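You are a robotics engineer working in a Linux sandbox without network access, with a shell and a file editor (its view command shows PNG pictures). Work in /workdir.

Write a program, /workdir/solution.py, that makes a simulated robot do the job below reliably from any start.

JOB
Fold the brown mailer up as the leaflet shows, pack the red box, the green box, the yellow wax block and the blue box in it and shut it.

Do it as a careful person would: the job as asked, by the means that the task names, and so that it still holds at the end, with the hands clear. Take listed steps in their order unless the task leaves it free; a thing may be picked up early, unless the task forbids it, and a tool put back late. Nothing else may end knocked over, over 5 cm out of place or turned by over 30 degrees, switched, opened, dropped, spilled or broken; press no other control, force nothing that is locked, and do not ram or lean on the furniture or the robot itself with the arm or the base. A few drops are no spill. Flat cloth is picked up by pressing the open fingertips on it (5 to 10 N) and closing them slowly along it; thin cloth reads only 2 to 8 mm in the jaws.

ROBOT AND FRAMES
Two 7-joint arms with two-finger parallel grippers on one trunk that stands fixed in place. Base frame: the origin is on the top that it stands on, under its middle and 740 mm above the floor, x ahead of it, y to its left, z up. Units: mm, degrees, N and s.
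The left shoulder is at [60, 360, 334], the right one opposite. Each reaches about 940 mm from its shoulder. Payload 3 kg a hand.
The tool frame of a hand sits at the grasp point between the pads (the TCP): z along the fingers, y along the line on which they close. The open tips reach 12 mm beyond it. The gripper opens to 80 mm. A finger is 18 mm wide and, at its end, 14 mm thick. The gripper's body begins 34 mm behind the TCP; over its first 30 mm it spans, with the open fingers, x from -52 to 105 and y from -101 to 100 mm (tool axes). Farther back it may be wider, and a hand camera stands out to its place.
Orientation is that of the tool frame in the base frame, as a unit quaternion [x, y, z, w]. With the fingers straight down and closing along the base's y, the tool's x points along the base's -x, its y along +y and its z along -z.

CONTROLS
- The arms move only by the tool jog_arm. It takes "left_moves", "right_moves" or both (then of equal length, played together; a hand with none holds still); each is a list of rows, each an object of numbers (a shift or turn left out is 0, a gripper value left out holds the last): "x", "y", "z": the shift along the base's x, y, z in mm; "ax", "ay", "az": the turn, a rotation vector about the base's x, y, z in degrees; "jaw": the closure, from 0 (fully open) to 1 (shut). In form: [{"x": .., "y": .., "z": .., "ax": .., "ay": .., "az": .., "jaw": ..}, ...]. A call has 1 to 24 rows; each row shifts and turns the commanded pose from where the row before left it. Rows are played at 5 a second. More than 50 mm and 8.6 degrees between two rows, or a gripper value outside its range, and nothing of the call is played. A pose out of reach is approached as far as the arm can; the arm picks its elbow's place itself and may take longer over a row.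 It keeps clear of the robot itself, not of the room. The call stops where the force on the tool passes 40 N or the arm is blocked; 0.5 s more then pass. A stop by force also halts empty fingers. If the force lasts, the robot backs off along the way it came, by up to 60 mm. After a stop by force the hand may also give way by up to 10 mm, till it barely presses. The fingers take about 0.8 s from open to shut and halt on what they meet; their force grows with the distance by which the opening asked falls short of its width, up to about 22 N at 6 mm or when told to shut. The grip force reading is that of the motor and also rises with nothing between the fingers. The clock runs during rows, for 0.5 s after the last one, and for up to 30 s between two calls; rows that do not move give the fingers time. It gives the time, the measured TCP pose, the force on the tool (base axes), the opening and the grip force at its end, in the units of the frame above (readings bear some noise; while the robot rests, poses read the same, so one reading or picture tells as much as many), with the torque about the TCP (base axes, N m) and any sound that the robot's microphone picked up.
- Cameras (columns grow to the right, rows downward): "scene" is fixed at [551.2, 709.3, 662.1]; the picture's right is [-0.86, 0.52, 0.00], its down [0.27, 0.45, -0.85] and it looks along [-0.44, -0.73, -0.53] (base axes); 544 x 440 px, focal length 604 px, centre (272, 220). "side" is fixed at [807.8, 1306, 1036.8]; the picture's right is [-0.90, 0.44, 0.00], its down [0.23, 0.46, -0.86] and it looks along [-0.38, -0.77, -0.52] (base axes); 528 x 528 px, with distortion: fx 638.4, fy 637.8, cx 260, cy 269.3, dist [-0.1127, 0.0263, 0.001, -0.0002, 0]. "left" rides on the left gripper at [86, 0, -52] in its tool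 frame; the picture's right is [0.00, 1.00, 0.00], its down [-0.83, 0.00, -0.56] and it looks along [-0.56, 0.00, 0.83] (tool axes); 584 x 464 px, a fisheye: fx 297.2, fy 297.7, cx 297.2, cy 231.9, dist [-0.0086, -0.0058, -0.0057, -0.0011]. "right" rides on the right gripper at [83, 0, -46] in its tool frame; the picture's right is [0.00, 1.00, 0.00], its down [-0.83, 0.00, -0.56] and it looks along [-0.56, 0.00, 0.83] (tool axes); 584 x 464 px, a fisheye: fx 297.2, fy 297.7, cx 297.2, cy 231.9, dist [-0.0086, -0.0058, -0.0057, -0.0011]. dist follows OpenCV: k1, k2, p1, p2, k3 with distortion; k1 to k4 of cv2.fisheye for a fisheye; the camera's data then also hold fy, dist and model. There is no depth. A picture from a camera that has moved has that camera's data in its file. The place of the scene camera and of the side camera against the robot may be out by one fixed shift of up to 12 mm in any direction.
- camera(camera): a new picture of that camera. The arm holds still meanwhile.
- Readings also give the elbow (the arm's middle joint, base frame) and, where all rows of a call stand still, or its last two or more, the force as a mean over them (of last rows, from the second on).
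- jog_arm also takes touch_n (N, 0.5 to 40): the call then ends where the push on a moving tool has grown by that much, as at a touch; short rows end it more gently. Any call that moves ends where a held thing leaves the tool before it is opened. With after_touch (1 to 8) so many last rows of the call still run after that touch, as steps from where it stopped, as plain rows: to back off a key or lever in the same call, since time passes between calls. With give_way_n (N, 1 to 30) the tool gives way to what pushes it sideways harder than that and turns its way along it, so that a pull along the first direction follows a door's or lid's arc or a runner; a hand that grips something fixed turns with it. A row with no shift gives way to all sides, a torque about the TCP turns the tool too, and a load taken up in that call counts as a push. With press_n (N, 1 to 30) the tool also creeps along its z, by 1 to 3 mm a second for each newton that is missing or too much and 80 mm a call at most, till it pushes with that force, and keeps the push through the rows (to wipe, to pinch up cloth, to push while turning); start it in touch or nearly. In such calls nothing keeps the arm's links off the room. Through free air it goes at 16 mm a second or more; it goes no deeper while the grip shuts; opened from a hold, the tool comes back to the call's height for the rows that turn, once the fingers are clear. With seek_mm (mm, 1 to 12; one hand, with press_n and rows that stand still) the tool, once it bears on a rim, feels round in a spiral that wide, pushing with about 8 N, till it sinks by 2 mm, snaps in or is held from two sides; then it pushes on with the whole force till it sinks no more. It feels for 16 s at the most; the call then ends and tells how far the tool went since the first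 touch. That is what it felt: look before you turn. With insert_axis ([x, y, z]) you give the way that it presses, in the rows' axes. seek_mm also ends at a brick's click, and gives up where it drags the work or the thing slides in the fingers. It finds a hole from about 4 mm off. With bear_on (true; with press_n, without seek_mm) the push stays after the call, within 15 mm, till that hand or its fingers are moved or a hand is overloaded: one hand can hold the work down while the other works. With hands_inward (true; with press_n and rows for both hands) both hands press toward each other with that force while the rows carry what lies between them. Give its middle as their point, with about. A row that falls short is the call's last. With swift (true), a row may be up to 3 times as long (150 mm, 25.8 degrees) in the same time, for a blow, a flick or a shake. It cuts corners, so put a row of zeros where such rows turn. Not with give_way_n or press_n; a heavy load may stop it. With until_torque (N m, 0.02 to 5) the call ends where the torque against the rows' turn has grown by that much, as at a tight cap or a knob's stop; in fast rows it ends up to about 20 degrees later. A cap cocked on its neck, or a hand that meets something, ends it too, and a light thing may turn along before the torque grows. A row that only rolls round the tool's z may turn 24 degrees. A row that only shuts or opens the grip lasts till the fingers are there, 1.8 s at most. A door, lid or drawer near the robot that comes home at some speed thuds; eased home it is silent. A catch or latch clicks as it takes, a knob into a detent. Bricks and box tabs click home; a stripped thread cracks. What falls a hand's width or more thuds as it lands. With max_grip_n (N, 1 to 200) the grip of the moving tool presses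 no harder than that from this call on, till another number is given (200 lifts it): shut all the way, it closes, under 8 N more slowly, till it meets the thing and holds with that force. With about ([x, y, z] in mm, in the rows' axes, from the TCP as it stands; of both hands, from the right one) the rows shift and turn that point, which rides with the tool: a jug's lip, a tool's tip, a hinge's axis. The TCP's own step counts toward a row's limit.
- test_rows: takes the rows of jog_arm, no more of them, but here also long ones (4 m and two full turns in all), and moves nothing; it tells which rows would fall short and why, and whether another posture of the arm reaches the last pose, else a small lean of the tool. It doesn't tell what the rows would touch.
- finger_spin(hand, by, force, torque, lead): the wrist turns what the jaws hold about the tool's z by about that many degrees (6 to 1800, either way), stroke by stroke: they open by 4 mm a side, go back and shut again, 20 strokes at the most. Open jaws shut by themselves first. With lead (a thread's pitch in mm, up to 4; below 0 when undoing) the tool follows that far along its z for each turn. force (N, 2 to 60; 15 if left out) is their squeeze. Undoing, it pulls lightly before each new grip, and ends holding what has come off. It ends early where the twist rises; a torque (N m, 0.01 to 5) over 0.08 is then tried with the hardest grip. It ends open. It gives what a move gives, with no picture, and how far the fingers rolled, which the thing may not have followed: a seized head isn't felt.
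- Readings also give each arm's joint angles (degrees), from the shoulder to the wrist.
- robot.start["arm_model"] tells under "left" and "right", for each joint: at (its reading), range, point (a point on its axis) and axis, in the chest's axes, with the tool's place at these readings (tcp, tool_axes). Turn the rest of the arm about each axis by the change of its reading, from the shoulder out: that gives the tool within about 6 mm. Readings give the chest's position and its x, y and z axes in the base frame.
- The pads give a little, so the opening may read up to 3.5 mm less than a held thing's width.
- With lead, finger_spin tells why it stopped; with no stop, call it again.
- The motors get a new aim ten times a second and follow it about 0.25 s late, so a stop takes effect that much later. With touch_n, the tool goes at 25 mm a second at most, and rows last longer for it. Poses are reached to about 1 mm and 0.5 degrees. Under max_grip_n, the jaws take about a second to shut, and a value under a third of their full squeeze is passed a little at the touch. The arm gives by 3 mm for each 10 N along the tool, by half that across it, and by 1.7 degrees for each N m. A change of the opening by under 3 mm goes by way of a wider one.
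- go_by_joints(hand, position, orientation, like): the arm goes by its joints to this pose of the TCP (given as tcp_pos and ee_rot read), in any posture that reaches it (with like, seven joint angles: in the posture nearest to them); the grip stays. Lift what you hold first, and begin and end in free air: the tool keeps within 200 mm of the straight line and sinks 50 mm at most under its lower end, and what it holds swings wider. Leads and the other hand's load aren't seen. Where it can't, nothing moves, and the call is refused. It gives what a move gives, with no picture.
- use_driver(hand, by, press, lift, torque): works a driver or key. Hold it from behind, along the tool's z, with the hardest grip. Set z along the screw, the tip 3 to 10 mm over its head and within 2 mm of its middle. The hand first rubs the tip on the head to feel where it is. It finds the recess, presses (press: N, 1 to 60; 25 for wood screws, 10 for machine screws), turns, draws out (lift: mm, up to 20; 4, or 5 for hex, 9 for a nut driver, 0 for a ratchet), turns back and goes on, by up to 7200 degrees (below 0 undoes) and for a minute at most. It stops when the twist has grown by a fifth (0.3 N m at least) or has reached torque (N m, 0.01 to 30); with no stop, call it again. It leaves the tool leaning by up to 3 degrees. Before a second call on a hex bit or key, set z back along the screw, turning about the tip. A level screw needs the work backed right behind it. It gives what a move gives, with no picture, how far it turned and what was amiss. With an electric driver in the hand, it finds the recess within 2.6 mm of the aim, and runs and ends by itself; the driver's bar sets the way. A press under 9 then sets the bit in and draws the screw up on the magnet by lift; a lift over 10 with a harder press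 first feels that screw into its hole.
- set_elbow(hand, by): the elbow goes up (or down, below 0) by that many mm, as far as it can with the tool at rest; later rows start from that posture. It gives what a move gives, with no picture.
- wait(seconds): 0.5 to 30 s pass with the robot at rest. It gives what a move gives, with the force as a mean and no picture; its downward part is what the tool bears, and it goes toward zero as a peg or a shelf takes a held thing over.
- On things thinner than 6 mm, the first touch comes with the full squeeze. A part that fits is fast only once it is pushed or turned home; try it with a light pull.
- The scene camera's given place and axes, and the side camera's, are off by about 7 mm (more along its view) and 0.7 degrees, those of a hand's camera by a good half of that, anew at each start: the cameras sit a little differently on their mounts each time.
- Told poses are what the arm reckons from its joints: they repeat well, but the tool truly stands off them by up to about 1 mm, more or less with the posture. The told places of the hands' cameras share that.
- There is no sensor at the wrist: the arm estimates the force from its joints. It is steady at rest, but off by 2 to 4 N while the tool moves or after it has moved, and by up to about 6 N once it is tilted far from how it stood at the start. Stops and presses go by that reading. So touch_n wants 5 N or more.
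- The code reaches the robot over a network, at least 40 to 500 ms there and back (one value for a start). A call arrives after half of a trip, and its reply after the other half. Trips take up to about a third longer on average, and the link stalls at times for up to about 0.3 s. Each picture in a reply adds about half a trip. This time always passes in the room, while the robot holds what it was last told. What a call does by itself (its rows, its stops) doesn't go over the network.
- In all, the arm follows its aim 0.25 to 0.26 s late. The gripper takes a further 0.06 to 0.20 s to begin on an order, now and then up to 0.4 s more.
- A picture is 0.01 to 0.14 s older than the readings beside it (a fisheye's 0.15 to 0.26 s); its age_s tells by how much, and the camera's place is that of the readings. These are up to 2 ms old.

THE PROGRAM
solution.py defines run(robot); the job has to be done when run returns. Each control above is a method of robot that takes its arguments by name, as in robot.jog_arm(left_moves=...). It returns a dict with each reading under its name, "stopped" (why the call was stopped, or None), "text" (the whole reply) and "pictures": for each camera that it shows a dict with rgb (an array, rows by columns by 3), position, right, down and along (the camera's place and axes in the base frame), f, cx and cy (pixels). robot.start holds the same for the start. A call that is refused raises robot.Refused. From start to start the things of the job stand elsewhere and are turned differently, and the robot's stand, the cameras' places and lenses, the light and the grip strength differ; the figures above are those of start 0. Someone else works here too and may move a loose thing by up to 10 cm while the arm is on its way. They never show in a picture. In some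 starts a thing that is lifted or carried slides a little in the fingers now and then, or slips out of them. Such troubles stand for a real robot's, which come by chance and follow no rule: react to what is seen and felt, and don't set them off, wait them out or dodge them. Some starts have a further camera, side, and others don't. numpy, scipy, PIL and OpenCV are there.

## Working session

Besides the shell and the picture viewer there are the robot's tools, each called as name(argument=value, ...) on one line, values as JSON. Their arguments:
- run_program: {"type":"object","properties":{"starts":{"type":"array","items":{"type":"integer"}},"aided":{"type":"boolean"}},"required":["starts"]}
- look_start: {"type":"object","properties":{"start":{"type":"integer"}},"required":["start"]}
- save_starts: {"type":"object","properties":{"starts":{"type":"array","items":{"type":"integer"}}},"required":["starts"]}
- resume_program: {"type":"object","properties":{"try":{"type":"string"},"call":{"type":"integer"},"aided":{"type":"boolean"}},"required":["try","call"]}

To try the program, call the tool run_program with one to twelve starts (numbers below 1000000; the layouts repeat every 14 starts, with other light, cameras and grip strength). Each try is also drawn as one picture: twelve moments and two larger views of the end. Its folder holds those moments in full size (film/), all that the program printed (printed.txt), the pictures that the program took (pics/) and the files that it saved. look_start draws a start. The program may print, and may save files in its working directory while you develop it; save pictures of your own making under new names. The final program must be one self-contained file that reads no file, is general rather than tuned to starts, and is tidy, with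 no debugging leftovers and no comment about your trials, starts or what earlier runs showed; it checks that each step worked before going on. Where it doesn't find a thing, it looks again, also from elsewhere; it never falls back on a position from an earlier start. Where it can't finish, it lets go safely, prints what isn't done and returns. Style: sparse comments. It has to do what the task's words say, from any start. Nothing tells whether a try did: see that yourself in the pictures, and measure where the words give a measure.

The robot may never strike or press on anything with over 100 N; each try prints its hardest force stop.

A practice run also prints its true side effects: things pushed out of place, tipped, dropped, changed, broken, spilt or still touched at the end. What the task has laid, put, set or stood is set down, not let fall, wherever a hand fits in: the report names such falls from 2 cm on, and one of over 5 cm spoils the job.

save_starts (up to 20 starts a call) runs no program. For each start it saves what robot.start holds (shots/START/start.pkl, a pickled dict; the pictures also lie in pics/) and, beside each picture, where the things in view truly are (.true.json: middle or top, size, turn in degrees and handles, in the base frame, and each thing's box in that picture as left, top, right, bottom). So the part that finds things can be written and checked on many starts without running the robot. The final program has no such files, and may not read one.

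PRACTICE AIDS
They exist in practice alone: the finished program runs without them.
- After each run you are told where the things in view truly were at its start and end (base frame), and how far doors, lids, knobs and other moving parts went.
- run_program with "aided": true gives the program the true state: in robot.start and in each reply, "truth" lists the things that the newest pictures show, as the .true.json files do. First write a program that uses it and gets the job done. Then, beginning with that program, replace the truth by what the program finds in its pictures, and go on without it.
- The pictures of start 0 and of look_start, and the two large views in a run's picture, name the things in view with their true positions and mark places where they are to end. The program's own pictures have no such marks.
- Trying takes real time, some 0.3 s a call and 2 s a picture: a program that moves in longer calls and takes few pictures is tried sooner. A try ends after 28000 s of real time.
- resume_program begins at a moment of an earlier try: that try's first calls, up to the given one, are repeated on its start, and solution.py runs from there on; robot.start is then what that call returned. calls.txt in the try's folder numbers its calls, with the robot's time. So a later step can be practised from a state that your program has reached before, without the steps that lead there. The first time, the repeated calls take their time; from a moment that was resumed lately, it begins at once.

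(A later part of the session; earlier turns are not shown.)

```bash
cd /workdir && cat job.py
```

```text
from strokes import *


# ---------------------------------------------------------------- the job

class Job:
    def __init__(self, robot):
        self.arms, self.box, self.packing_place, self.goods = Arms(robot), None, None, {}
        self.mounts, self.grips, self.doubts = [np.zeros(6), np.zeros(6)], {}, []

    # ---- looking

    def views(self, *arms):
        self.arms.wait(0.5)
        parts = self.arms.balls(NEAR), self.arms.balls(FAR), (TRUNK_BALLS[:, :3], TRUNK_BALLS[:, 3])
        balls = [np.concatenate(part) for part in zip(*parts)]
        return [View(self.arms.picture(arm), self.mounts[arm], balls) for arm in arms or (NEAR, FAR)]

    def look(self, bends=()):
        """Checks the mailer's place and bends, of which the given ones are new."""
        self.box, views, doubts = self.box.bent(dict(bends)), self.views(), [name for name in bends if name in self.doubts]
        box = recognise(self.box, views, doubts) or recognise(self.box, views, doubts, 126, 45)
        if box is None:
            raise Failed("the mailer isn't seen where it should be")
        self.box = box

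    def overview(self, x):
        for arm in (NEAR, FAR):
            self.go(arm, [(vec(x, 190 if arm == FAR else -190, 400), hand(0), 80)])
        return self.views()

    def survey(self):
        """Finds the mailer and what bounds the work, and sets the hand cameras true on the flat blank."""
        self.arms.together([[(vec(*p[:2], 410), R, g), (vec(420, y, 410), R, g)]
                            for (p, R, g), y in zip(self.arms.aim, (-220, 220))], speed=200)
        for x in (340, 280):
            views = self.overview(x)
            found = [box for y in (-160, 160) if (box := recognise(Mailer(130, y, 90), views, (), 133, 180, least=0.45))]
            if found:
                break
        else:
            raise Failed("the mailer isn't found")
        self.box = max(found, key=lambda box: score(box, views, 2))
        if self.box.place[1] > 0:
            self.arms.mirror()
            self.box, views = self.box.put((0, 0, 180) + self.box.place * (1, -1, -1)), self.views()
        facing_leaflet = survey_leaflet(views)
        for arm, headings in ((NEAR, (0, 60, 180)), (FAR, (0, 90, 180))):
            self.stand_by(1 - arm)
            for a in headings:
                self.go(arm, *([(vec(*p) + 50 * heading(a), hand(a), 80)]
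                               for p in ((170, -130, 220), (200, -90, 240), (230, -60, 260), (260, -60, 320))))
                views += self.views(arm)
        self.box = refine(self.box, views, (), (5, 4, 3, 3, 2, 2, 1.5, 1, 1), self.mounts)
        if support(self.box, views)[1] < 0.68:
            self.mounts = [np.zeros(6), np.zeros(6)]
            raise Failed("the pictures of the mailer don't agree")
        self.box.place[2] = wrap(self.box.place[2])
        if not facing_leaflet:
            survey_edge(views[2:])
        self.note_goods(views[:2])
        survey_board(views[FAR], self.goods)

    def note_goods(self, views, names=GOODS):
        for name in names:
            self.goods[name] = max((find_good(view, name) for view in views), key=lambda option: option[0])[1]

    def find_mailer(self):
        """Looks for the mailer afresh, from above and from both sides."""
        for x in (340, 280, 400):
            views = self.overview(x)
            for arm in (NEAR, FAR):
                self.stand_by(arm)
            box = recognise(self.box, views + self.views(), self.doubts, 126, 45)
            if box:
                self.box = box
                return
        raise Failed("the mailer isn't found")

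    # ---- moving about

    def go(self, arm, *paths, sweeping=False):
        self.arms.things = cKDTree(self.box.cloud()) if self.box else None
        return self.arms.approach(arm, *paths, sweeping=sweeping)

    def approach(self, arm, *paths, sweeping=False):
        """Brings the hand to the start of one of the mailer's paths, and looks again unless that is held."""
        path = paths[self.go(arm, *map(self.box.path, paths), sweeping=sweeping)]
        if not (self.grips or self.arms.pressing):
            self.confirm()
        return self.box.path(path)

    def confirm(self):
        was = self.box.place
        self.look()
        if np.linalg.norm((self.box.place - was) * (1, 1, 2)) > 15:
            raise Failed("the mailer has moved")

    def stand_by(self, arm):
        pose = (vec(370, 300, 290), hand(60, 15, 60), 60) if arm == FAR else (vec(370, -520, 300), hand(-65, 15, -65), 60)
        if np.linalg.norm(self.arms.aim[arm][0] - pose[0]) > 5:
            self.go(arm, [pose])

    def descend(self, arm, pose, slow):
        self.arms.move(arm, [raised(pose, slow + 6), raised(pose, slow)], speed=150)
        self.arms.move(arm, [pose], speed=7, jolts=2)

    def hold(self, path, force):
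        self.stand_by(NEAR)
        self.descend(FAR, self.approach(FAR, path)[1], 5)
        self.arms.press(FAR, force)

    def lift(self, arm, by=120):
        self.arms.move(arm, [raised(self.arms.aim[arm], by)], speed=150, undo=False)
        if self.arms.pressing.pop(arm, None):
            self.arms.aim[arm] = (*self.arms.pose(arm), self.arms.aim[arm][2])

    def release(self, arm, by):
        self.arms.shift(arm, 0 * UP, max(60, self.arms.aim[arm][2]), max_grip_n=200)
        self.grips.pop(arm, None)
        self.lift(arm, by)

    def withdraw(self):
        """Opens both hands and takes them up, the higher one first."""
        for arm in sorted((NEAR, FAR), key=lambda arm: -self.arms.aim[arm][0][2]):
            try:
                self.release(arm, np.clip(340 - self.arms.aim[arm][0][2], 0, 110))
            except Failed as why:
                print(f"While withdrawing, {why}.")

    # ---- moving the mailer

    def drag(self, goal):
        """One stroke that slides the flat mailer under the fingertips, which slip as they go."""
        shift, yaw = (goal - self.box.place) * (1, 1, 0), self.box.place[2]
        shift = unit(shift) * min(130, np.linalg.norm(shift) * 1.3) @ turn(2, yaw)
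        chord = self.box.chord()
        if 3 < chord < 50:
            spots = [(u, 40, hand(-90, 10, 90)) for u in (0, -12, -24, 12)]
        elif chord > 3 and sin(yaw) < 0:
            spots = [(-8, v, hand(-90, 7, -90)) for v in (-45, -10, 25)]
        else:
            along = (-45, -95) if chord > 3 else (115, 60) if sin(yaw) < 0 else (0, -35, -95)
            spots = [(0, v, hand(a - yaw, 10, 40 - yaw)) for v in along for a in (40, 220)]
        self.stand_by(NEAR)
        strokes = [moved(pressing(*spot), -UP) for spot in spots]
        path = self.approach(FAR, *(stroke + moved(stroke[::-1], shift) for stroke in strokes), sweeping=True)
        self.descend(FAR, path[1], 6)
        self.arms.move(FAR, path[2:3], speed=16, jolts=8, undo=False)
        self.lift(FAR, 100)
        self.box = self.box.put(self.box.place + 0.7 * turn(2, yaw) @ shift)
        self.look()

    def pinch(self, arm, grips, places):
        """Pinches the front wall or the tuck flap, which sets it upright; returns the places that it can be led to."""
        panel = grips[0][0]

        def taking(grip):
            p, R, _ = pinching(*grip)
            edge = self.box.local(self.box.point(panel, p[0], -112 if panel == "front" else 300))
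            return self.box.path([(edge + 60 * UP, R, 60), (edge, R, 60), (p, R, 30), (p, R, 0), (p, R, 0)])

        options = [(grip, places[:int(len(places) * share) + 1]) for share in (1, 0.6, 0.3) for grip in grips]
        paths = [taking(grip) + leading(grip, part) for grip, part in options]
        grip, part = options[self.go(arm, *(path + [raised(path[-1], 90 if panel == "front" else 50)] for path in paths), sweeping=True)]
        self.confirm()
        self.arms.move(arm, taking(grip))
        if not 0.3 < self.arms.gap(arm) < 8:
            raise Failed("the mailer wasn't gripped")
        self.grips[arm], self.box = grip, self.box.bent(PINCHED[panel])
        return part

    def unpinch(self, arm):
        """Lets go of the front wall, which is rocked off a pad that it clings to."""
        p, R, _ = self.arms.aim[arm]
        for _ in range(3):
            self.arms.move(arm, [(p, R, 60)])
            self.look()
            if abs(self.box.local(p)[1] + HALF_V + CARD) < 20:
                break
            self.arms.move(arm, [(p, R @ turn(0, a), 26) for a in (0, 25, -25, 0)])
        self.release(arm, 90)

    def steer(self, goal, handle, holder=None, grip=None):
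        """Leads the mailer toward the goal by the handle, and lets go unless that is the holder's wanted grip."""
        free = {panel: self.box.angles[panel] for panel in PINCHED[handle]}
        places = self.box.bent(PINCHED[handle]).way(goal, pinching(handle, 0, 0)[0])
        if not self.grips:
            short = grip and abs(goal[2] - self.box.place[2]) < 45
            if short and np.abs(goal - self.box.place).max() > 8:
                short = any(room > 3 for room, _ in postures(holder, from_above(leading(grip, [self.box.place] + places), 70)))
            arm, grips = (holder, [grip]) if short else (FAR, [(handle, u, a) for u in (-40, 40) for a in (0, 180)])
            self.stand_by(1 - arm)
            places = self.pinch(arm, grips, places)
        (arm, held), = self.grips.items()
        self.stand_by(1 - arm)
        self.arms.move(arm, leading(held, places), speed=70, spin=35 if handle == "front" else 20, jolts=2)
        self.box = self.box.put(places[-1])
        if (arm, held) == (holder, grip):
            self.look()
        elif handle == "front":
            self.unpinch(arm)
        else:
            self.release(arm, 50)
            self.look(free)

    def bring(self, wish, station, holder=None, grip=None, near=20):
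        """Slides the mailer to a good place near the wish; the holder, if any, is left with that grip on it."""
        upright = self.box.angles["front"] > 50
        if not upright and self.box.angles["back"] > 58 and abs(wish[2] - self.box.place[2]) > 25:
            self.swing_round(station.best(vec(*wish), 12)[0])
        wish = vec(*wish[:2], wish[2] if upright else self.box.place[2])
        if np.abs(wish - self.box.place).max() < near and station.room(self.box.place) > 10:
            goal, room = self.box.place, 10
        else:
            goal, room = station.best(wish, 30 if upright else 0)
        for _ in range(9):
            off = np.abs(goal - self.box.place)
            there = (off < (4, 4, 2)).all() or off.max() < near and station.room(self.box.place) > min(6, room / 2, room - 2)
            if there and self.grips == ({holder: grip} if grip else {}):
                return
            if upright:
                self.steer(goal, "front", holder, grip)
            else:
                self.drag(goal)
        raise Failed("the mailer doesn't slide into place")

    def swing_round(self, goal):
        """Turns the mailer by its tuck flap, which is too springy to place it exactly."""
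        for slack in (4, 4, 4, 6, 8, 12):
            if abs(goal[2] - self.box.place[2]) > slack:
                self.steer(goal, "tuck")

    def present(self, side, wish, paths, scenes=(), borne=()):
        """Has one arm hold the front wall while the other can follow the paths on that side; returns that one."""
        worker, grip = FAR if side > 0 else NEAR, ("front", -70 * side, 90 + 90 * side)
        holding = 1 - worker, from_above([pinching(*grip)], 70)
        station = Station(self.box, [[holding, (worker, path)] for path in paths] + list(scenes), [PINCHED["front"]], borne)
        self.bring(wish, station, 1 - worker, grip, 60)
        return worker

    # ---- folding

    def expect(self, panel, least, most=180):
        if not least <= self.box.angles[panel] <= most:
            name = panel if isinstance(panel, str) else panel[0]
            raise Failed(f"the {name} panel is bent by {self.box.angles[panel]:.0f} degrees")

    def crease(self, arm, path, seconds, flat=True):
        """Feels for the bench and a flap's edge, lifts the flap by that edge and lets it spring back."""
        above, beside, *path = self.box.path(path)
        out = unit((beside[0] - path[0][0]) * (1, 1, 0))
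        self.arms.move(arm, [above])
        self.descend(arm, beside, 2)
        if flat:
            self.arms.move(arm, [raised(beside, -5)], speed=5, jolts=2)
            path = moved(path, UP * (self.arms.pose(arm)[0][2] + 0.4 - path[0][0][2]))
            self.arms.move(arm, moved(path[:1], 8 * out))
        if self.arms.move(arm, moved(path[:1], 8 * out) + moved(path[:1], -8 * out), speed=7, jolts=2, touch_n=5):
            raise Failed("an edge of the mailer wasn't felt")
        path = moved(path, out * ((self.arms.pose(arm)[0] - path[0][0]) @ out))
        self.arms.move(arm, path[:2], speed=8, jolts=2)
        self.arms.move(arm, path[2:], speed=25, jolts=3)
        self.arms.wait(seconds)
        self.arms.move(arm, moved(path[-1:], 8 * out + 12 * UP) + moved(path[-1:], 40 * out + 15 * UP))

    def front_wall(self):
        overhangs = Bench.edge < 340
        hold = pressing(80, 10, hand(-90, 12, 90))
        lift = [] if overhangs else edge_lift(flap_path(FRONT - (16, 0, 0), -90, 62.5, FRONT_LIFT, 70), -90)
        rows = (FRONT_SCOOP if overhangs else FRONT_CATCH) + FRONT_PUSH
        push = from_above(flap_path(FRONT - (56, 0, 0), -90, 62.5, rows, 70), 70 if overhangs else 15)
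        push += push[-2:-7:-1] + moved(push[-6:-5], vec(0, -25, 70))
        station = Station(self.box, [[(FAR, hold), (NEAR, lift + push)]], [{}, {"front": 90}, {"front": 145}],
                          overhanging=[(u, -108, 0) for u in (-100, -10) if overhangs])
        self.bring((Bench.edge - 62, -165, 90) if overhangs else (240, -165, 90), station, near=12)
        self.hold(hold, 20)
        self.approach(NEAR, lift + push)
        for _ in range(3 if lift else 0):
            if self.box.angles["front"] < 15:
                self.crease(NEAR, lift, 2)
                self.look({"front": 22})
        self.expect("front", 15 if lift else -5)
        path = self.box.path(push)
        self.arms.move(NEAR, path[:2])
        self.arms.move(NEAR, path[2:-6], speed=35, jolts=3)
        self.arms.wait(15)
        self.arms.move(NEAR, path[-6:], speed=80)
        self.lift(FAR)
        self.look({"front": 87, ("front ear", 1): -10, ("front ear", -1): -10})
        self.expect("front", 78)

    def start_lid(self):
        """Lifts a lid that lies on the bench, so that it keeps a slope."""
        hold = pressing(-6, 37, hand(-90, 4, 90))
        lift = edge_lift(flap_path(BACK, 90, 243.5, LID_LIFT, 48), 90)
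        self.bring((85, -155, -90), Station(self.box, [[(FAR, hold), (NEAR, lift)]], [{}, {"back": 20}, {"back": 50}]), near=12)
        self.hold(hold, 18)
        self.approach(NEAR, lift)
        for _ in range(3):
            self.crease(NEAR, lift, 10)
            self.look({"back": 17, "lid": 5})
            if self.box.chord() >= 7:
< truncated lines 304-309 >
... hand(-90, 2, -90))
        up, leave = lid_catch(self.box.chord()) + pokes([(88, 213, 60)]), pokes([(72, 215, 52), (66, 275, 40)])
        self.bring((125, -150, -90), Station(self.box, [[(FAR, hold), (NEAR, up + leave)]], [{}, {"back": 45}, {"back": 70}]), near=12)
        self.hold(hold, 18)
        self.arms.move(NEAR, self.approach(NEAR, up + leave, sweeping=True)[:len(up)], speed=60, jolts=3)
        self.arms.wait(10)
        self.arms.move(NEAR, self.box.path(leave))
        self.lift(FAR)
        self.look({"back": 33, "lid": 8})
        if self.box.chord() < 30:
            raise Failed("the lid didn't stay up")

    def straighten_lid(self):
        """Bends a lid that has leant on the holder's wrist straight again, over the holder's hand."""
        path = self.box.path(rolled(pokes(STRAIGHTEN)))
        self.lift(FAR, 12)
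        self.descend(FAR, self.box.path(pressing(-8, 31, hand(-90, 18, -90)))[1], 5)
        self.arms.press(FAR, 15)
        self.arms.move(NEAR, path, speed=70)
        self.arms.wait(2)
        self.arms.move(NEAR, path[::-1])

    def back_wall(self):
        overhangs = Bench.edge < 340
        for least, stage in () if overhangs else ((7, self.start_lid), (30, self.raise_lid)):
            if self.box.chord() < least:
                stage()
        hold = pressing(-15, -40, hand(-90, 12, -90)) if overhangs else pressing(-8, -50, hand(-90, 7, -90))
        up, push, leave = back_paths(self.box, overhangs)
        station = Station(self.box, [[(FAR, hold), (NEAR, up + push + leave)]], [{}, {"back": 45}, {"back": 135, "lid": -30}],
                          overhanging=[(u, 270, 0) for u in (-60, 10) if overhangs])
        self.bring((225, -130, 222) if overhangs else (190, -155, -90), station, near=12)
        self.hold(hold, 18)
        self.arms.move(NEAR, self.approach(NEAR, up + push + leave, sweeping=True)[:len(up)], speed=70, jolts=3)
        self.arms.wait(5)
        self.arms.move(NEAR, self.box.path(push), speed=45)
        self.arms.wait(15)
        if not overhangs:
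            self.arms.move(NEAR, self.box.path(leave[:-1]))
            self.straighten_lid()
        self.arms.move(NEAR, self.box.path(leave if overhangs else leave[-1:]))
        self.lift(FAR)
        was, bends = self.box.place, {"back": 75, "lid": -4, "tuck": -8 * overhangs}
        self.box = self.box.bent(bends)
        self.go(FAR, *(self.box.path([raised(pinching("front", u, a), 90)]) for u, a in ((40, 0), (-40, 180), (-40, 0), (40, 180))))
        self.look(bends)
        self.expect("back", 72 if np.abs(self.box.place - was).max() > 5 else 67)

    def ears(self, side):
        paths = {(end + " ear", side): ear_path(end, side, wall) for end, wall in (("front", HELD), ("back", self.box.angles["back"]))}
        arm = self.present(side, (280, -180, 94) if side > 0 else (250, -60, 108), paths.values())
        for ear, path in paths.items():
            if self.box.angles[ear] < 70:
                path = self.approach(arm, path)
                self.arms.move(arm, path[:-4], speed=60, jolts=2)
                self.arms.wait(5)
                self.arms.move(arm, path[-4:])
                self.look({ear: 83})
                self.expect(ear, 70)

    def side_wall(self, side):
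        path = side_lift(side)
        arm = self.present(side, (280, -180, 94) if side > 0 else (260, -105, 112), [path])
        self.approach(arm, path)
        heel = vec(-side * (HALF_U if self.box.angles["outer", -side] > 10 else 236), 0, 0)
        (p, R, g), tilt = pinching(*self.grips[1 - arm]), turn(1, -side * np.degrees(12 / (236 + abs(heel[0]))))
        level = self.arms.aim[1 - arm]
        self.arms.move(1 - arm, self.box.path([(heel + tilt @ (p - heel), tilt @ R, g)]))
        try:
            self.crease(arm, path, 6, flat=False)
        finally:
            self.arms.move(1 - arm, [level], speed=15)
        self.look({("outer", side): 48, ("rim", side): 6})
        self.expect(("outer", side), 36)

    def first_roll(self):
        roll, hook = whole_roll(self.box, -1), hook_path(self.box)
        self.present(-1, (260, -105, 112), [roll], [[(FAR, hook[:4]), (NEAR, roll)]], [(-HALF_U, 0, 0)])
        rest = self.roll_up(NEAR, -1)
        self.unpinch(FAR)
        hook = self.approach(FAR, hook)
        self.arms.move(FAR, hook[:4], speed=60)
        self.look({"back": 85})
        self.roll_in(NEAR, -1, rest)
        self.arms.move(FAR, hook[4:])
        self.check_roll(-1)

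    def second_roll(self):
        station = Station(self.box, [[(NEAR, backstop()), (FAR, whole_roll(self.box, 1))]], borne=[(HALF_U, 0, 0)])
        self.bring((280, -90, 100), station, near=60)
        self.stand_by(FAR)
        self.arms.move(NEAR, self.approach(NEAR, backstop()))
        rest = self.roll_up(FAR, 1)
        self.arms.shift(NEAR, -15 * heading(self.box.place[2]))
        self.look()
        self.roll_in(FAR, 1, rest)
        self.lift(NEAR)
        self.check_roll(1)

    def roll_up(self, arm, side):
        """Sets the side wall upright and starts to curl it; returns the rows that are left."""
        up, rest = roll_rows(self.box, side)
        self.arms.move(arm, self.approach(arm, whole_roll(self.box, side))[:len(up) + 1], speed=50, jolts=2)
        bends = zip(("front ear", "back ear", "outer", "rim", "inner"), (90, 90, *up[-1]))
        self.box = self.box.bent({(panel, side): bend for panel, bend in bends})
        return rest

    def roll_in(self, arm, side, rows):
        """Rolls the inner wall down, then pinches both walls and rocks them till the tabs click."""
        self.arms.heard = ""
        self.arms.move(arm, self.box.path(roll_path(side, rows)), speed=25)
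        self.arms.shift(arm, 0 * UP, 0)
        for lean in (1, -16, 1, -20, 1, -20):
            R = self.box.path(sided([(UP, turn(0, rows[-1][5]) @ hand(-90, lean, 0), 0)], side))[0][1]
            self.arms.move(arm, [(self.arms.aim[arm][0], R, 0)], spin=12)
            if "click" in self.arms.heard:
                break
        self.release(arm, 70)

    def check_roll(self, side):
        self.look({("outer", side): 90, ("rim", side): 80, ("inner", side): 100})
        if "click" not in self.arms.heard:
            raise Failed("the tabs didn't click")

    # ---- packing

    def turn_round(self):
        box = self.box.bent({"lid": -3, "tuck": 0, ("wing", 1): 0, ("wing", -1): 0})
        scenes = [[(NEAR, packing(-43) + packing(47))]]
        scenes += [[(NEAR, stroke(box, 1)), (FAR, stroke(box, -1))] for stroke in (wing_twist, wing_squeeze)]
        scenes += [[(FAR, rear_stop())]]
        if self.packing_place is None or np.abs(self.box.place - self.packing_place).max() > 8:
            self.bring((238, -45, -86), Station(box, scenes, borne=[(0, 60, 0)]))
            self.packing_place = self.box.place
            self.stand_by(FAR)

    def hover(self, name):
        """Brings the open hand over the good and returns its path down, or None if that lies in the mailer."""
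        grasps = [(camera, lean) for lean in (0, -10, 10, -20) for camera in (180, 0)]
        for vantage in ((170, 160), (170, 160), (220, 40), (200, -140), (120, 200), (260, 200), (260, 40), (170, 160)):
            block = self.goods.pop(name, None)
            if block is None:
                self.go(NEAR, *([(vec(*vantage, 300), hand(a), 80)] for a in (0, -45, 45)))
            else:
                grasps.append(grasps.pop(self.go(NEAR, *(picking(block, *grasp) for grasp in grasps))))
            self.note_goods(self.views(NEAR), [name])
            now = self.goods[name]
            if now and self.inside(now):
                return None
            if block and now:
                now.yaw = block.yaw + wrap(now.yaw - block.yaw, 180)
                if np.linalg.norm(now.middle - block.middle) < 22 and abs(now.yaw - block.yaw) < 12:
                    return picking(now, *grasps[-1])
        raise Failed(f"the {name} isn't found")

    def inside(self, block):
        u, v, z = self.box.local(block.middle)
        return abs(u) < 85 and abs(v) < 55 and z < 50

    def pack(self, name):
        self.turn_round()
        self.go(FAR, [(vec(70, 735, 190), hand(270), 80)])
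        pick = self.hover(name)
        if pick is None:
            return
        (p, R, _), width, (first, last) = pick[1], self.goods[name].size[1], SLOTS[name]
        lift = [(p + depth * R[:, 2], R, 0) for depth in (32, -61)]
        self.arms.move(NEAR, pick + moved(pick[1:], lift[0][0] - p), speed=120)
        try:
            self.arms.move(NEAR, lift[:1], max_grip_n=15)
            self.arms.move(NEAR, lift[1:])
            self.check_held(name)
            path = self.approach(NEAR, packing(first))
            self.check_held(name)
            self.arms.move(NEAR, path, speed=70)
        except Failed:
            if abs(self.arms.gap(NEAR) - width) < 6:
                self.go(NEAR, lift[::-1])
                self.descend(NEAR, lift[0], 5)
            raise
        self.arms.shift(NEAR, -14 * UP, speed=7, touch_n=6)
        self.arms.shift(NEAR, 2 * UP)
        self.arms.shift(NEAR, (last - first) * heading(self.box.place[2]), speed=25)
        self.arms.shift(NEAR, 0 * UP, width + 5, max_grip_n=200)
        self.lift(NEAR, 110)
        self.note_goods(self.views(NEAR), [name])
        if not (self.goods[name] and self.inside(self.goods[name])):
            raise Failed(f"the {name} isn't seen in the mailer")

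    def check_held(self, name):
        if abs(self.arms.gap(NEAR) - self.goods[name].size[1]) > 6:
            raise Failed(f"the {name} isn't in the hand")

    # ---- shutting

    def bend_wings(self):
        """Each hand twists its wing in turn, while the other one steadies the lid."""
        self.stand_by(FAR)
        self.turn_round()
        paths = [self.approach(arm, wing_twist(self.box, side)) for arm, side in ((NEAR, 1), (FAR, -1))]
        self.arms.together([path[:4] for path in paths], speed=60)
        for arm, path in enumerate(paths):
            self.arms.move(arm, path[4:-5])
            self.arms.wait(5)
            self.arms.move(arm, path[-5:-2])
        self.arms.together([path[-2:] for path in paths], speed=80)
        self.check_wings(53, 45)

    def check_wings(self, likely, least):
        self.look({("wing", 1): likely, ("wing", -1): likely})
        for side in (1, -1):
            self.expect(("wing", side), least)

    def bend_tuck(self):
        self.stand_by(FAR)
        self.turn_round()
        if self.box.angles["tuck"] < 18:
            path = self.approach(NEAR, *(tuck_twist(self.box, camera) for camera in (0, 180)))
            self.arms.move(NEAR, path[:4], speed=60)
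            self.arms.move(NEAR, path[4:8], speed=40, spin=25)
            self.arms.wait(3)
            self.arms.move(NEAR, path[8:], speed=80)
            self.look({"tuck": 27})
            self.expect("tuck", 18)
        path = self.approach(NEAR, *(tuck_push(self.box, camera) for camera in (0, 180)))
        self.arms.move(NEAR, path, speed=30)
        self.arms.wait(6)
        self.arms.move(NEAR, path[-2::-1], speed=60)
        self.look({"tuck": 60})
        self.expect("tuck", 50)

    def squeeze_wings(self):
        self.turn_round()
        paths = [self.approach(arm, wing_squeeze(self.box, side)) for arm, side in ((NEAR, 1), (FAR, -1))]
        self.arms.together(paths, speed=25)
        self.arms.wait(5)
        self.arms.together([path[-2::-1] for path in paths], speed=60)
        self.check_wings(82, 72)

    def bend_lid(self):
        self.stand_by(FAR)
        path = self.approach(NEAR, *(lid_push(self.box, camera) for camera in (0, 180)), sweeping=True)
        self.arms.move(NEAR, path[:2], speed=40)
        self.arms.move(NEAR, path[2:3], speed=6, jolts=2)
        self.arms.move(NEAR, path[3:], speed=30, jolts=2)
        self.arms.wait(10)
        self.arms.move(NEAR, path[-2:-6:-1] + moved(path[-5:-4], vec(30, 0, 80)))
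        self.look({"lid": 33, ("wing", 1): 84, ("wing", -1): 84})
        self.expect("lid", 22)

    def shut(self):
        self.stand_by(NEAR)
        self.arms.move(FAR, self.approach(FAR, rear_stop()), speed=50)
        path = self.approach(NEAR, *(closing_path(self.box, camera) for camera in (0, 180)), sweeping=True)
        self.arms.move(NEAR, path[:5], speed=30, jolts=2)
        self.arms.move(NEAR, path[5:8], speed=30, jolts=2)
        self.arms.wait(2)
        self.arms.move(NEAR, path[8:], speed=30, jolts=2)
        self.arms.shift(NEAR, -14 * UP, speed=6, touch_n=15)
        self.arms.wait(10)
        self.lift(NEAR)
        self.arms.move(FAR, self.box.path(rear_stop()[1::-1]))
        self.look({"lid": 90, "tuck": 89, ("wing", 1): 89, ("wing", -1): 89})
        self.expect("lid", 84)

    # ---- the whole

    def steps(self):
        """Each step's name, its action, and the panels that it bends."""
        lid, wings = ["back", "lid"], [("wing", 1), ("wing", -1)]
        walls = [("raising the front wall", self.front_wall, ["front"]), ("raising the back wall", self.back_wall, lid)]
        steps = walls if self.box is None or sin(self.box.place[2]) > 0 else walls[::-1]
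        for s in (1, -1):
            steps += [("folding a pair of ears in", partial(self.ears, s), [("front ear", s), ("back ear", s)]),
                      ("raising a side wall", partial(self.side_wall, s), [("outer", s)])]
        steps += [("rolling a side wall in", roll, [("outer", s), ("rim", s), ("inner", s)])
                  for s, roll in ((-1, self.first_roll), (1, self.second_roll))]
        steps += [("turning the mailer for packing", self.turn_round, [])]
        steps += [(f"packing the {name}", partial(self.pack, name), []) for name in GOODS]
        return steps + [("bending the wings", self.bend_wings, wings), ("bending the tuck flap", self.bend_tuck, ["tuck"]),
                        ("folding the wings in", self.squeeze_wings, wings), ("bending the lid", self.bend_lid, ["lid"]),
                        ("shutting the lid", self.shut, ["lid", "tuck"])]

    def achieve(self, name, action, doubts):
        self.doubts = doubts
        for tries_left in (3, 2, 1, 0):
            try:
                return action()
            except Failed as why:
                if not tries_left:
                    raise
                print(f"While {name}, {why}; trying again.")
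                self.withdraw()
                if action != self.survey:
                    self.find_mailer()

    def work(self):
        steps = self.steps()
        try:
            self.achieve("surveying the bench", self.survey, [])
            steps = self.steps()
            while steps:
                self.achieve(*steps[0])
                del steps[0]
            print("The mailer is folded, packed and shut.")
        except (Failed, self.arms.robot.Refused) as why:
            print(f"Stopped: {why}. Not done: {', '.join(dict.fromkeys(step[0] for step in steps))}.")
        self.withdraw()


def run(robot):
    Job(robot).work()
```

```bash
cd /workdir && cat core.py
```

```text
import itertools
from functools import cached_property, partial, reduce

import cv2
import numpy as np
from scipy.sparse.csgraph import dijkstra
from scipy.spatial import cKDTree
from scipy.spatial.transform import Rotation as Rot

# Everything is reckoned in a frame in which the mailer lies on the -y side: the
# arm on that side is NEAR, the other one FAR. The arms are mirror images.
NEAR, FAR = 0, 1
FLIP = np.array([1.0, -1.0, 1.0])
UP = np.array([0.0, 0.0, 1.0])
TIP = 12.0


class Failed(Exception):
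    pass


def vec(*a):
    return np.array(a, float)


def unit(a):
    return a / (np.linalg.norm(a, axis=-1, keepdims=True) + 1e-12)


def sin(a):
    return np.sin(np.radians(a))


def cos(a):
    return np.cos(np.radians(a))


def wrap(a, period=360.0):
    return (a + period / 2) % period - period / 2


def turn(axis, angle):
    i, j = [(1, 2), (2, 0), (0, 1)][axis]
    R = np.zeros(np.shape(angle) + (3, 3))
    R[..., axis, axis] = 1
    R[..., i, i] = R[..., j, j] = cos(angle)
    R[..., j, i] = sin(angle)
    R[..., i, j] = -R[..., j, i]
    return R


def hand(heading, lean=0.0, toward=0.0):
    """Fingers down, camera toward `heading`, wrist leaning toward `toward`."""
    tilt = turn(2, toward) @ turn(1, lean) @ turn(2, -toward)
    return tilt @ turn(2, heading) @ np.diag([1.0, -1.0, -1.0])


def rotvec(R):
    return Rot.from_matrix(R).as_rotvec(degrees=True)


def mirrored(p, R):
    return p * FLIP, R * np.outer(FLIP, FLIP)


def blend(start, goal, f):
    (p, R, g), (p1, R1, g1) = start, goal
    return p + f * (p1 - p), Rot.from_rotvec(f * rotvec(R1 @ R.T), degrees=True).as_matrix() @ R, g + f * (g1 - g)


def between(start, path, step, angle):
    """Cuts a path of (position, rotation, opening) into short steps."""
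    out = []
    for goal in path:
        (p, R, g), (p1, R1, g1) = start, goal
        n = max(1, int(np.ceil(max(np.linalg.norm(p1 - p) / step, np.linalg.norm(rotvec(R1 @ R.T)) / angle,
                                   abs(g1 - g) / 20) - 1e-6)))
        out += [blend(start, goal, (k + 1) / n) for k in range(n)]
        start = goal
    return out


# ---------------------------------------------------------------- arm model

SHOULDER = vec(60, -360, 334)
OFFSETS = np.array([[0, 0, 0], [0, 0, 0], [0, 0, 316], [82.5, 0, 0], [-82.5, 0, 384], [0, 0, 0],
                    [-88, 0, 207]])
LOW = vec(-164, -99, -164, 6, -164, -33, -209)
HIGH = vec(164, 99, 164, 174, 164, 179, 119)
CAPSULES = [
    (0, (0, 0, -200), (0, 0, -100), 72), (0, (0, -75, 0), (0, 75, 0), 64),
    (0, (0, 0, -130), (0, -70, 0), 60), (1, (0, 70, 0), (0, 0, 130), 57),
    (1, (0, 0, 130), (0, 0, 230), 57), (2, (0, 0, -80), (82, 55, 0), 55),
    (3, (0, -60, 0), (0, 60, 0), 52), (3, (0, -55, 0), (-82, 0, 80), 55),
    (3, (-82, 0, 80), (-82, 0, 170), 57), (4, (0, 30, -200), (0, 85, -120), 35),
    (4, (0, 85, -120), (0, 85, -20), 35), (4, (0, 0, 0), (0, 80, 0), 50),
    (5, (0, 0, 0), (-88, 0, 0), 47), (5, (-88, 0, -40), (-88, 0, 60), 46),
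    (6, (0, 0, -132), (0, -85, -132), 24), (6, (0, -80, -56), (0, 80, -56), 23),
    (6, (0, -72, -76), (0, 72, -76), 29), (6, (-34, 0, -60), (-34, 0, -74), 22),
    (6, (30, 0, -92), (80, 0, -70), 8), (6, (90, 0, -58), (90, 0, -58), 20)]
TRUNK = [((0, 0, 0), (0, 0, 45), 52), ((-85, 0, 110), (36, 0, 110), 32),
         ((0, 0, 110), (-160, 0, 1020), 19), ((-150, 0, 1050), (-150, 0, 1050), 90)]
TRUNK += [((60, y, z), (60, y, z), r) for y in (-360, 360) for z, r in ((20, 102), (70, 102), (120, 113))]


class Bench:
    """What bounds the work: the leaflet's foot (middle and facing), the side and end of the goods' board, the bench's edge."""
    leaflet, board, edge = (900.0, 0.0, 0.0), (70.0, 0.0, 320.0), None

    @classmethod
    def room(cls, c):
        x, y, z = np.moveaxis(c, -1, 0)
        walls = np.minimum.reduce([0.58 * z + 0.81 * (x + 230), 800 - np.abs(y), np.maximum(700 - z, 330 - np.abs(x - 100))])
        if cls.edge is None:
            return np.minimum.reduce([walls, 620 - x, np.maximum(z - 310, 200 - x)])
        depth, along, _ = np.moveaxis((c - vec(*cls.leaflet[:2], 0)) @ turn(2, cls.leaflet[2]), -1, 0)
        leaflet = np.maximum.reduce([0.58 * z - 0.81 * depth - np.clip(z / 4 - 30, 0, 14), np.abs(along) - 215, z - 270])
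        beside = np.maximum(cls.board[0] + cls.board[1] * x - y, x - cls.board[2])
        goods = np.minimum(np.maximum(beside, z - 12), np.maximum(beside + 20, z - 32))
        return np.minimum.reduce([walls, leaflet + 10 * (z < 5), goods, max(690, cls.leaflet[0] + 240) - x])


def beads(a, b, r):
    n = int(np.ceil(np.linalg.norm(np.subtract(b, a)) / (0.8 * r))) + 1
    return [(*c, r) for c in np.linspace(a, b, n)]


BALLS = np.array([(link, *b) for link, *c in CAPSULES for b in beads(*c)])
BALL_LINK, BALL_R = BALLS[:, 0].astype(int), BALLS[:, 4]
TRUNK_BALLS = np.array([b for c in TRUNK for b in beads(*c)])


def links(q):
    """Origins and axes of the near arm's links; the last is the tool frame."""
    p, R = SHOULDER + np.zeros((len(q), 3)), np.eye(3)
    ps, Rs = [], []
    for i in range(7):
        p = p + R @ OFFSETS[i]
        R = R @ turn(1 if i % 2 else 2, q[:, i])
        ps.append(p)
        Rs.append(R)
    return np.stack(ps, 1), np.stack(Rs, 1)


def tool_pose(arm, q):
    ps, Rs = links(q[None])
    return mirrored(ps[0, 6], Rs[0, 6]) if arm == FAR else (ps[0, 6], Rs[0, 6])


def jacobian(ps, Rs):
    axes = np.stack([Rs[:, i, :, 1 if i % 2 else 2] for i in range(7)], 1)
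    return np.concatenate([np.cross(axes, ps[:, 6:] - ps) / 300, axes], 2)


def solve(arm, p, R, q, rounds):
    """Least-motion inverse kinematics from each of the postures q."""
    if arm == FAR:
        p, R = mirrored(p, R)
    for k in range(rounds + 1):
        ps, Rs = links(q)
        e = np.c_[(p - ps[:, 6]) / 300, np.radians(rotvec(R @ Rs[:, 6].transpose(0, 2, 1)))]
        done = np.abs(e).max(1) < 1e-3
        if k == rounds or done.all():
            return q, done
        Jt = jacobian(ps, Rs)
        gram = Jt.transpose(0, 2, 1) @ Jt + 1e-3 * np.eye(6)
        dq = np.degrees(Jt @ np.linalg.solve(gram, e[..., None]))[..., 0]
        q = np.clip(q + dq / np.maximum(1, np.abs(dq).max(1, keepdims=True) / 25), LOW, HIGH)


def body(arm, q, gap):
    """Balls that cover the arm, the four on the fingers last."""
    ps, Rs = links(q)
    fingers = [(0, s * (gap / 2 + y), z) for s in (-1, 1) for y, z in ((6, 2), (15, -22))]
    link = np.r_[BALL_LINK, [6] * 4]
    c = ps[:, link] + (Rs[:, link] @ np.r_[BALLS[:, 1:4], fingers][..., None])[..., 0]
    return c * FLIP if arm == FAR else c, np.r_[BALL_R, [11] * 4], link


def obstacle(arm, q, gap):
    """The arm with the margin that the robot keeps round it."""
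    c, r, link = body(arm, q[None], gap)
    return c[0], r + vec(22, 12, 6, 6, 4, 2, 0)[link]


def gap_between(c, r, c2, r2):
    d2 = (c ** 2).sum(-1)[..., None] + (c2 ** 2).sum(-1)[..., None, :] - 2 * c @ np.swapaxes(c2, -1, -2)
    return (np.sqrt(np.maximum(d2, 0)) - r[:, None] - r2).min((-1, -2))


def clearance(arm, q, gap, others=None, things=None):
    """Least distance from the robot, the bounds of the work space and the things."""
    c, r, link = body(arm, q, gap)
    outer, inner = link >= 5, link <= 1
    d = np.minimum(gap_between(c[:, link >= 2], r[link >= 2], TRUNK_BALLS[:, :3], TRUNK_BALLS[:, 3]),
                   gap_between(c[:, link >= 4], r[link >= 4], c[:, inner], r[inner]))
    if others is not None:
        d = np.minimum(d, gap_between(c, r + 8 * (link < 6), *others))
    z = c[..., 2]
    d = np.minimum(d, (Bench.room(c) - r).min(1) + 5)
    d = np.minimum(d, (z - r)[:, (link >= 2) & (link < 6)].min(1) - 15)
    if things is not None:
        near = things.query(c[:, link >= 3], distance_upper_bound=120)[0] - r[link >= 3]
        d = np.minimum.reduce([d, near.min(1), (z - r)[:, outer].min(1) - 25])
    return d


def swivel(q):
    """How far the elbow is swung out of the upright plane."""
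    return np.degrees(np.arcsin(np.abs(links(q)[1][:, 3, 2, 1])))


def solutions(arm, p, R):
    """Postures that reach a pose, with the elbow swung more or less to either side."""
    def distinct(q, ok):
        q = q[ok & (np.abs(q[:, 2]) < 75) & (swivel(q) < 45) & (links(q)[0][:, 3, 2] > 480)]
        keep = []
        for one in q[np.argsort(swivel(q))]:
            if not keep or np.abs(one - keep).max(1).min() > 12:
                keep.append(one)
        return np.reshape(keep, (-1, 7))

    x, y, _ = p * (FLIP if arm == FAR else 1) - SHOULDER
    seeds = vec(*[(np.degrees(np.arctan2(y, x)) - swing, 15 + abs(swing) / 4, swing, 135, twist, 40, roll)
                  for swing in (-60, 0, 60) for twist in (-50, 0, 50) for roll in (-150, -45, 60)])
    q = distinct(*solve(arm, p, R, seeds, 25))
    for _ in range(2 if len(q) else 0):
        idle = np.linalg.svd(jacobian(*links(q)))[0][:, :, -1]
        q = distinct(*solve(arm, p, R, np.clip(np.concatenate([q + by * idle for by in (0, -44, -22, 22, 44)]), LOW, HIGH), 4))
    return q


def postures(arm, path, others=None, things=None, hint=None):
    """Ways for the arm to follow the path, the best first: (room, joint angles)."""
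    q = solutions(arm, *path[0][:2])
    room, trail = np.full(len(q), 30.0), q[:, None]
    for p, R, g in path[:1] + between(path[0], path[1:], 40, 15):
        if len(q):
            q1, ok = solve(arm, p, R, q, 6)
            ok &= np.abs(q1 - q).max(1) < 40
            slack = (np.minimum(q1 - LOW, HIGH - q1) * vec(2, 2, 2, 6, 2, 2, 2)).min(1)
            room = np.minimum.reduce([room, slack, 2 * (88 - np.abs(q1[:, 2])), clearance(arm, q1, g, others)])
            if things is not None:
                c, r, link = body(arm, q1, g)
                upper = (link >= 3) & (link <= 5)
                near = things.query(c[:, upper], distance_upper_bound=100)[0] - r[upper]
                room = np.minimum(room, near.min(1))
            q, room, trail = q1[ok], room[ok], np.concatenate([trail, q1[:, None]], 1)[ok]
    if not len(q):
        return []
    merit = room + np.minimum(room, 12) - 0.15 * (swivel(trail[:, 0]) + swivel(q)) - 0.01 * np.abs(np.diff(trail, axis=1)).sum((1, 2))
    if hint is not None:
        merit -= 0.02 * np.abs(trail[:, 0] - hint).max(1)
    return [(room[i], trail[i]) for i in np.argsort(-merit)]


def route(arm, q0, q1, gap, others, things):
    """A short chain of postures that leads from q0 to q1 on straight lines in joint space."""
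    ends = clearance(arm, np.array([q0, q1]), gap, others, things)

    def free(a, b, margin):
        q = np.linspace(a, b, int(np.abs(b - a).max() / 2.5) + 2)
        need = np.minimum(margin, np.minimum(ends[0] - 3 + 0.6 * np.abs(q - q0).max(1),
                                             ends[1] - 3 + 0.6 * np.abs(q - q1).max(1)))
        p = links(q)[0][:, 6]
        if (np.linalg.norm(p - np.linspace(p[0], p[-1], len(p)), axis=1).max() > 170
                or p[:, 2].min() < min(p[0, 2], p[-1, 2]) - 40):
            return False
        return all((clearance(arm, q[k::4], gap, others, things) >= need[k::4]).all()
                   for k in range(min(4, len(q))))

    if free(q0, q1, 24):
        return [q1]
    vias, rng = [], np.random.default_rng(1)
    for q, by in itertools.product(np.linspace(q0, q1, 5), itertools.product((0, 100), (0,), (0, 60, 130, 200))):
        p, R = tool_pose(arm, q)
        vias.append(solve(arm, p + by, R, q[None], 8)[0][0])
    spread = rng.normal(0, 1, (400, 7)) * rng.uniform(5, 50, (400, 1)) - vec(0, 8, 0, 8, 0, 0, 0)
    vias = np.clip(np.r_[vias, q0 + rng.uniform(-0.1, 1.1, (400, 1)) * (q1 - q0) + spread], LOW + 4, HIGH - 4)
    vias = vias[(np.abs(vias[:, 1]) < 50) & (swivel(vias) < 45)]
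    room = clearance(arm, vias, gap, others, things)
    for margin in (24, 12, 6):
        nodes = np.r_[[q1, q0], vias[room > margin + 12][:90]]
        balls = body(arm, nodes, gap)[0][:, ::6]
        cost = np.linalg.norm(balls[:, None] - balls, axis=-1).max(-1) + 80
        for _ in range(250):
            total, onward = dijkstra(cost, indices=0, return_predecessors=True)
            if np.isinf(total[1]):
                break
            way = [1]
            while way[-1] and free(nodes[way[-1]], nodes[onward[way[-1]]], margin):
                way.append(onward[way[-1]])
            if way[-1] == 0:
                return list(nodes[way[1:]])
            cost[way[-1], onward[way[-1]]] = cost[onward[way[-1]], way[-1]] = 0
    return None


# ---------------------------------------------------------------- the robot

class Arms:
    def __init__(self, robot):
        self.robot, self.reading = robot, robot.start
        self.names, self.flip = ("right", "left"), np.ones(3)
        self.aim = [(*self.pose(a), self.gap(a)) for a in (NEAR, FAR)]
        self.things, self.pressing, self.heard = None, {}, ""

    def mirror(self):
        self.names, self.flip = self.names[::-1], self.flip * FLIP
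        self.aim = [(*mirrored(p, R), g) for p, R, g in self.aim[::-1]]

    def read(self, arm, what):
        return np.array(self.reading[f"{self.names[arm]}_{what}"], float)

    def convert(self, p, R):
        return p * self.flip, R * np.outer(self.flip, self.flip)

    def pose(self, arm):
        return self.convert(self.read(arm, "tcp_pos"), Rot.from_quat(self.read(arm, "ee_rot")).as_matrix())

    def joints(self, arm):
        return self.read(arm, "joint angles")

    def gap(self, arm):
        return float(self.read(arm, "finger_gap"))

    def force(self, arm):
        return self.read(arm, "ft_force") * self.flip

    def balls(self, arm):
        c, r, _ = body(arm, self.joints(arm)[None], self.gap(arm))
        return c[0], r

    def other(self, arm):
        return obstacle(1 - arm, self.joints(1 - arm), self.gap(1 - arm))

    def halted(self):
        self.aim = [(*self.pose(arm), self.aim[arm][2]) for arm in (NEAR, FAR)]

    def wait(self, seconds):
        self.reading = self.robot.wait(seconds=seconds)

    def rows(self, arm, steps):
        rows = []
        for p, R, g in steps:
            shift, swing = self.convert(p - self.aim[arm][0], R @ self.aim[arm][1].T)
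            values = [*shift, *rotvec(swing), np.clip(1 - g / 80, 0, 1)]
            rows.append(dict(zip(("x", "y", "z", "ax", "ay", "az", "jaw"), map(float, values))))
            self.aim[arm] = p, R, g
        return rows

    def jog(self, steps, **options):
        moves = {self.names[arm] + "_moves": self.rows(arm, steps[arm]) for arm in steps}
        self.reading = self.robot.jog_arm(**moves, **options)
        self.heard += self.reading["text"]
        why = self.reading["stopped"]
        if why:
            self.halted()
        elif "out of reach" in self.reading["text"]:
            for arm in steps:
                if np.linalg.norm(self.pose(arm)[0] - self.aim[arm][0]) > 25:
                    why = "fell short"
                self.aim[arm] = (*self.pose(arm), self.aim[arm][2])
        return why

    def together(self, paths, speed=40.0, spin=30.0):
        """Both hands follow their paths, point by point in step."""
        steps, last = [], list(self.aim)
        for goals in zip(*paths):
            n = max(len(between(a, [b], speed / 5, spin / 5)) for a, b in zip(last, goals))
            steps += [[blend(a, b, (k + 1) / n) for a, b in zip(last, goals)] for k in range(n)]
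            last = goals
        for k in range(0, len(steps), 24):
            why = self.jog(dict(enumerate(zip(*steps[k:k + 24]))))
            if why:
                raise Failed(f"the arms {why}")

    def move(self, arm, path, speed=100.0, spin=40.0, jolts=1, undo=True, **options):
        """Follows the path, going on after so many jolts and else back again; False if a touch ended it."""
        path, done = [self.aim[arm]] + between(self.aim[arm], path, speed / 5, spin / 5), 1
        while done < len(path):
            rows = path[done:done + 24]
            why = self.jog({arm: rows}, **options)
            if not why:
                done += len(rows)
                continue
            if "as was asked" in why:
                return False
            here, axes, _ = self.aim[arm]
            done += np.argmin([np.linalg.norm(p - here) + np.linalg.norm(rotvec(R @ axes.T)) for p, R, _ in rows])
            if not ("force" in why or "left the tool" in why) or jolts == 0:
                if undo:
                    self.move(arm, path[done - 1::-1], 200, undo=False)
                raise Failed(f"the {self.names[arm]} arm {why}")
            if 1 - arm in self.pressing:
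                self.press(1 - arm, self.pressing[1 - arm])
            path[done:done + 1] = between(self.aim[arm], [path[done]], speed / 5, spin / 5)
            jolts -= 1
        return True

    def press(self, arm, force):
        for _ in range(3):
            why = self.jog({arm: [self.aim[arm]] * 7}, press_n=force, bear_on=True, insert_axis=[0, 0, -1])
            self.aim[arm] = (*self.pose(arm), self.aim[arm][2])
            if not why:
                self.pressing[arm] = force
                return
        raise Failed(f"the {self.names[arm]} arm {why}")

    def shift(self, arm, by, gap=None, **options):
        p, R, g = self.aim[arm]
        return self.move(arm, [(p + by, R, g if gap is None else gap)], **options)

    def swing(self, arm, q):
        """Goes to the posture by the joints; a last stretch that they refuse is jogged."""
        line = np.linspace(self.joints(arm), q, 17)
        poses = [(*tool_pose(arm, via), self.aim[arm][2]) for via in line]
        for k in (16, 14, 12, 8, 0):
            position, axes = self.convert(*poses[k][:2])
            try:
                self.reading = self.robot.go_by_joints(
                    hand=self.names[arm], position=position.tolist(),
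                    orientation=Rot.from_matrix(axes).as_quat().tolist(), like=line[k].tolist())
            except self.robot.Refused:
                continue
            self.aim[arm] = poses[k]
            if self.reading["stopped"]:
                self.halted()
                raise Failed(f"the {self.names[arm]} arm {self.reading['stopped']}")
            break
        self.move(arm, poses[k + 1:], speed=200)

    def go(self, arm, q):
        way = route(arm, self.joints(arm), q, self.gap(arm), self.other(arm), self.things)
        for via in way or []:
            self.swing(arm, via)
        return way is not None

    def touches(self, arm, q, gap):
        c, r, link = body(arm, q[None], gap)
        return self.things is not None and (self.things.query(c[0, link >= 3])[0] - r[link >= 3]).min() < -3

    def approach(self, arm, *paths, sweeping=False):
        """Brings the hand to the start of the first path that leaves the arm room, and returns its index."""
        options = []
        for k, path in enumerate(paths):
            ways = postures(arm, path, self.other(arm), None if sweeping else self.things, self.joints(arm))
            ways = [(room, trail) for room, trail in ways if room > -5 and not self.touches(arm, trail[0], path[0][2])]
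            options += [(room - 3 * rank - k / 2, trail[0], k) for rank, (room, trail) in enumerate(ways[:3])]
            if ways and ways[0][0] > 15:
                break
        for _, q, k in sorted(options, key=lambda option: -option[0])[:4]:
            if np.abs(q - self.joints(arm)).max() < 0.5 or self.go(arm, q):
                if abs(self.aim[arm][2] - paths[k][0][2]) > 1:
                    self.move(arm, paths[k][:1])
                return k
        raise Failed(f"the {self.names[arm]} arm finds no free way")

    def picture(self, arm):
        picture = self.robot.camera(camera=self.names[arm])["pictures"][self.names[arm]]
        return {**picture, **{k: np.array(picture[k]) * self.flip for k in ("position", "right", "down", "along")}}
```

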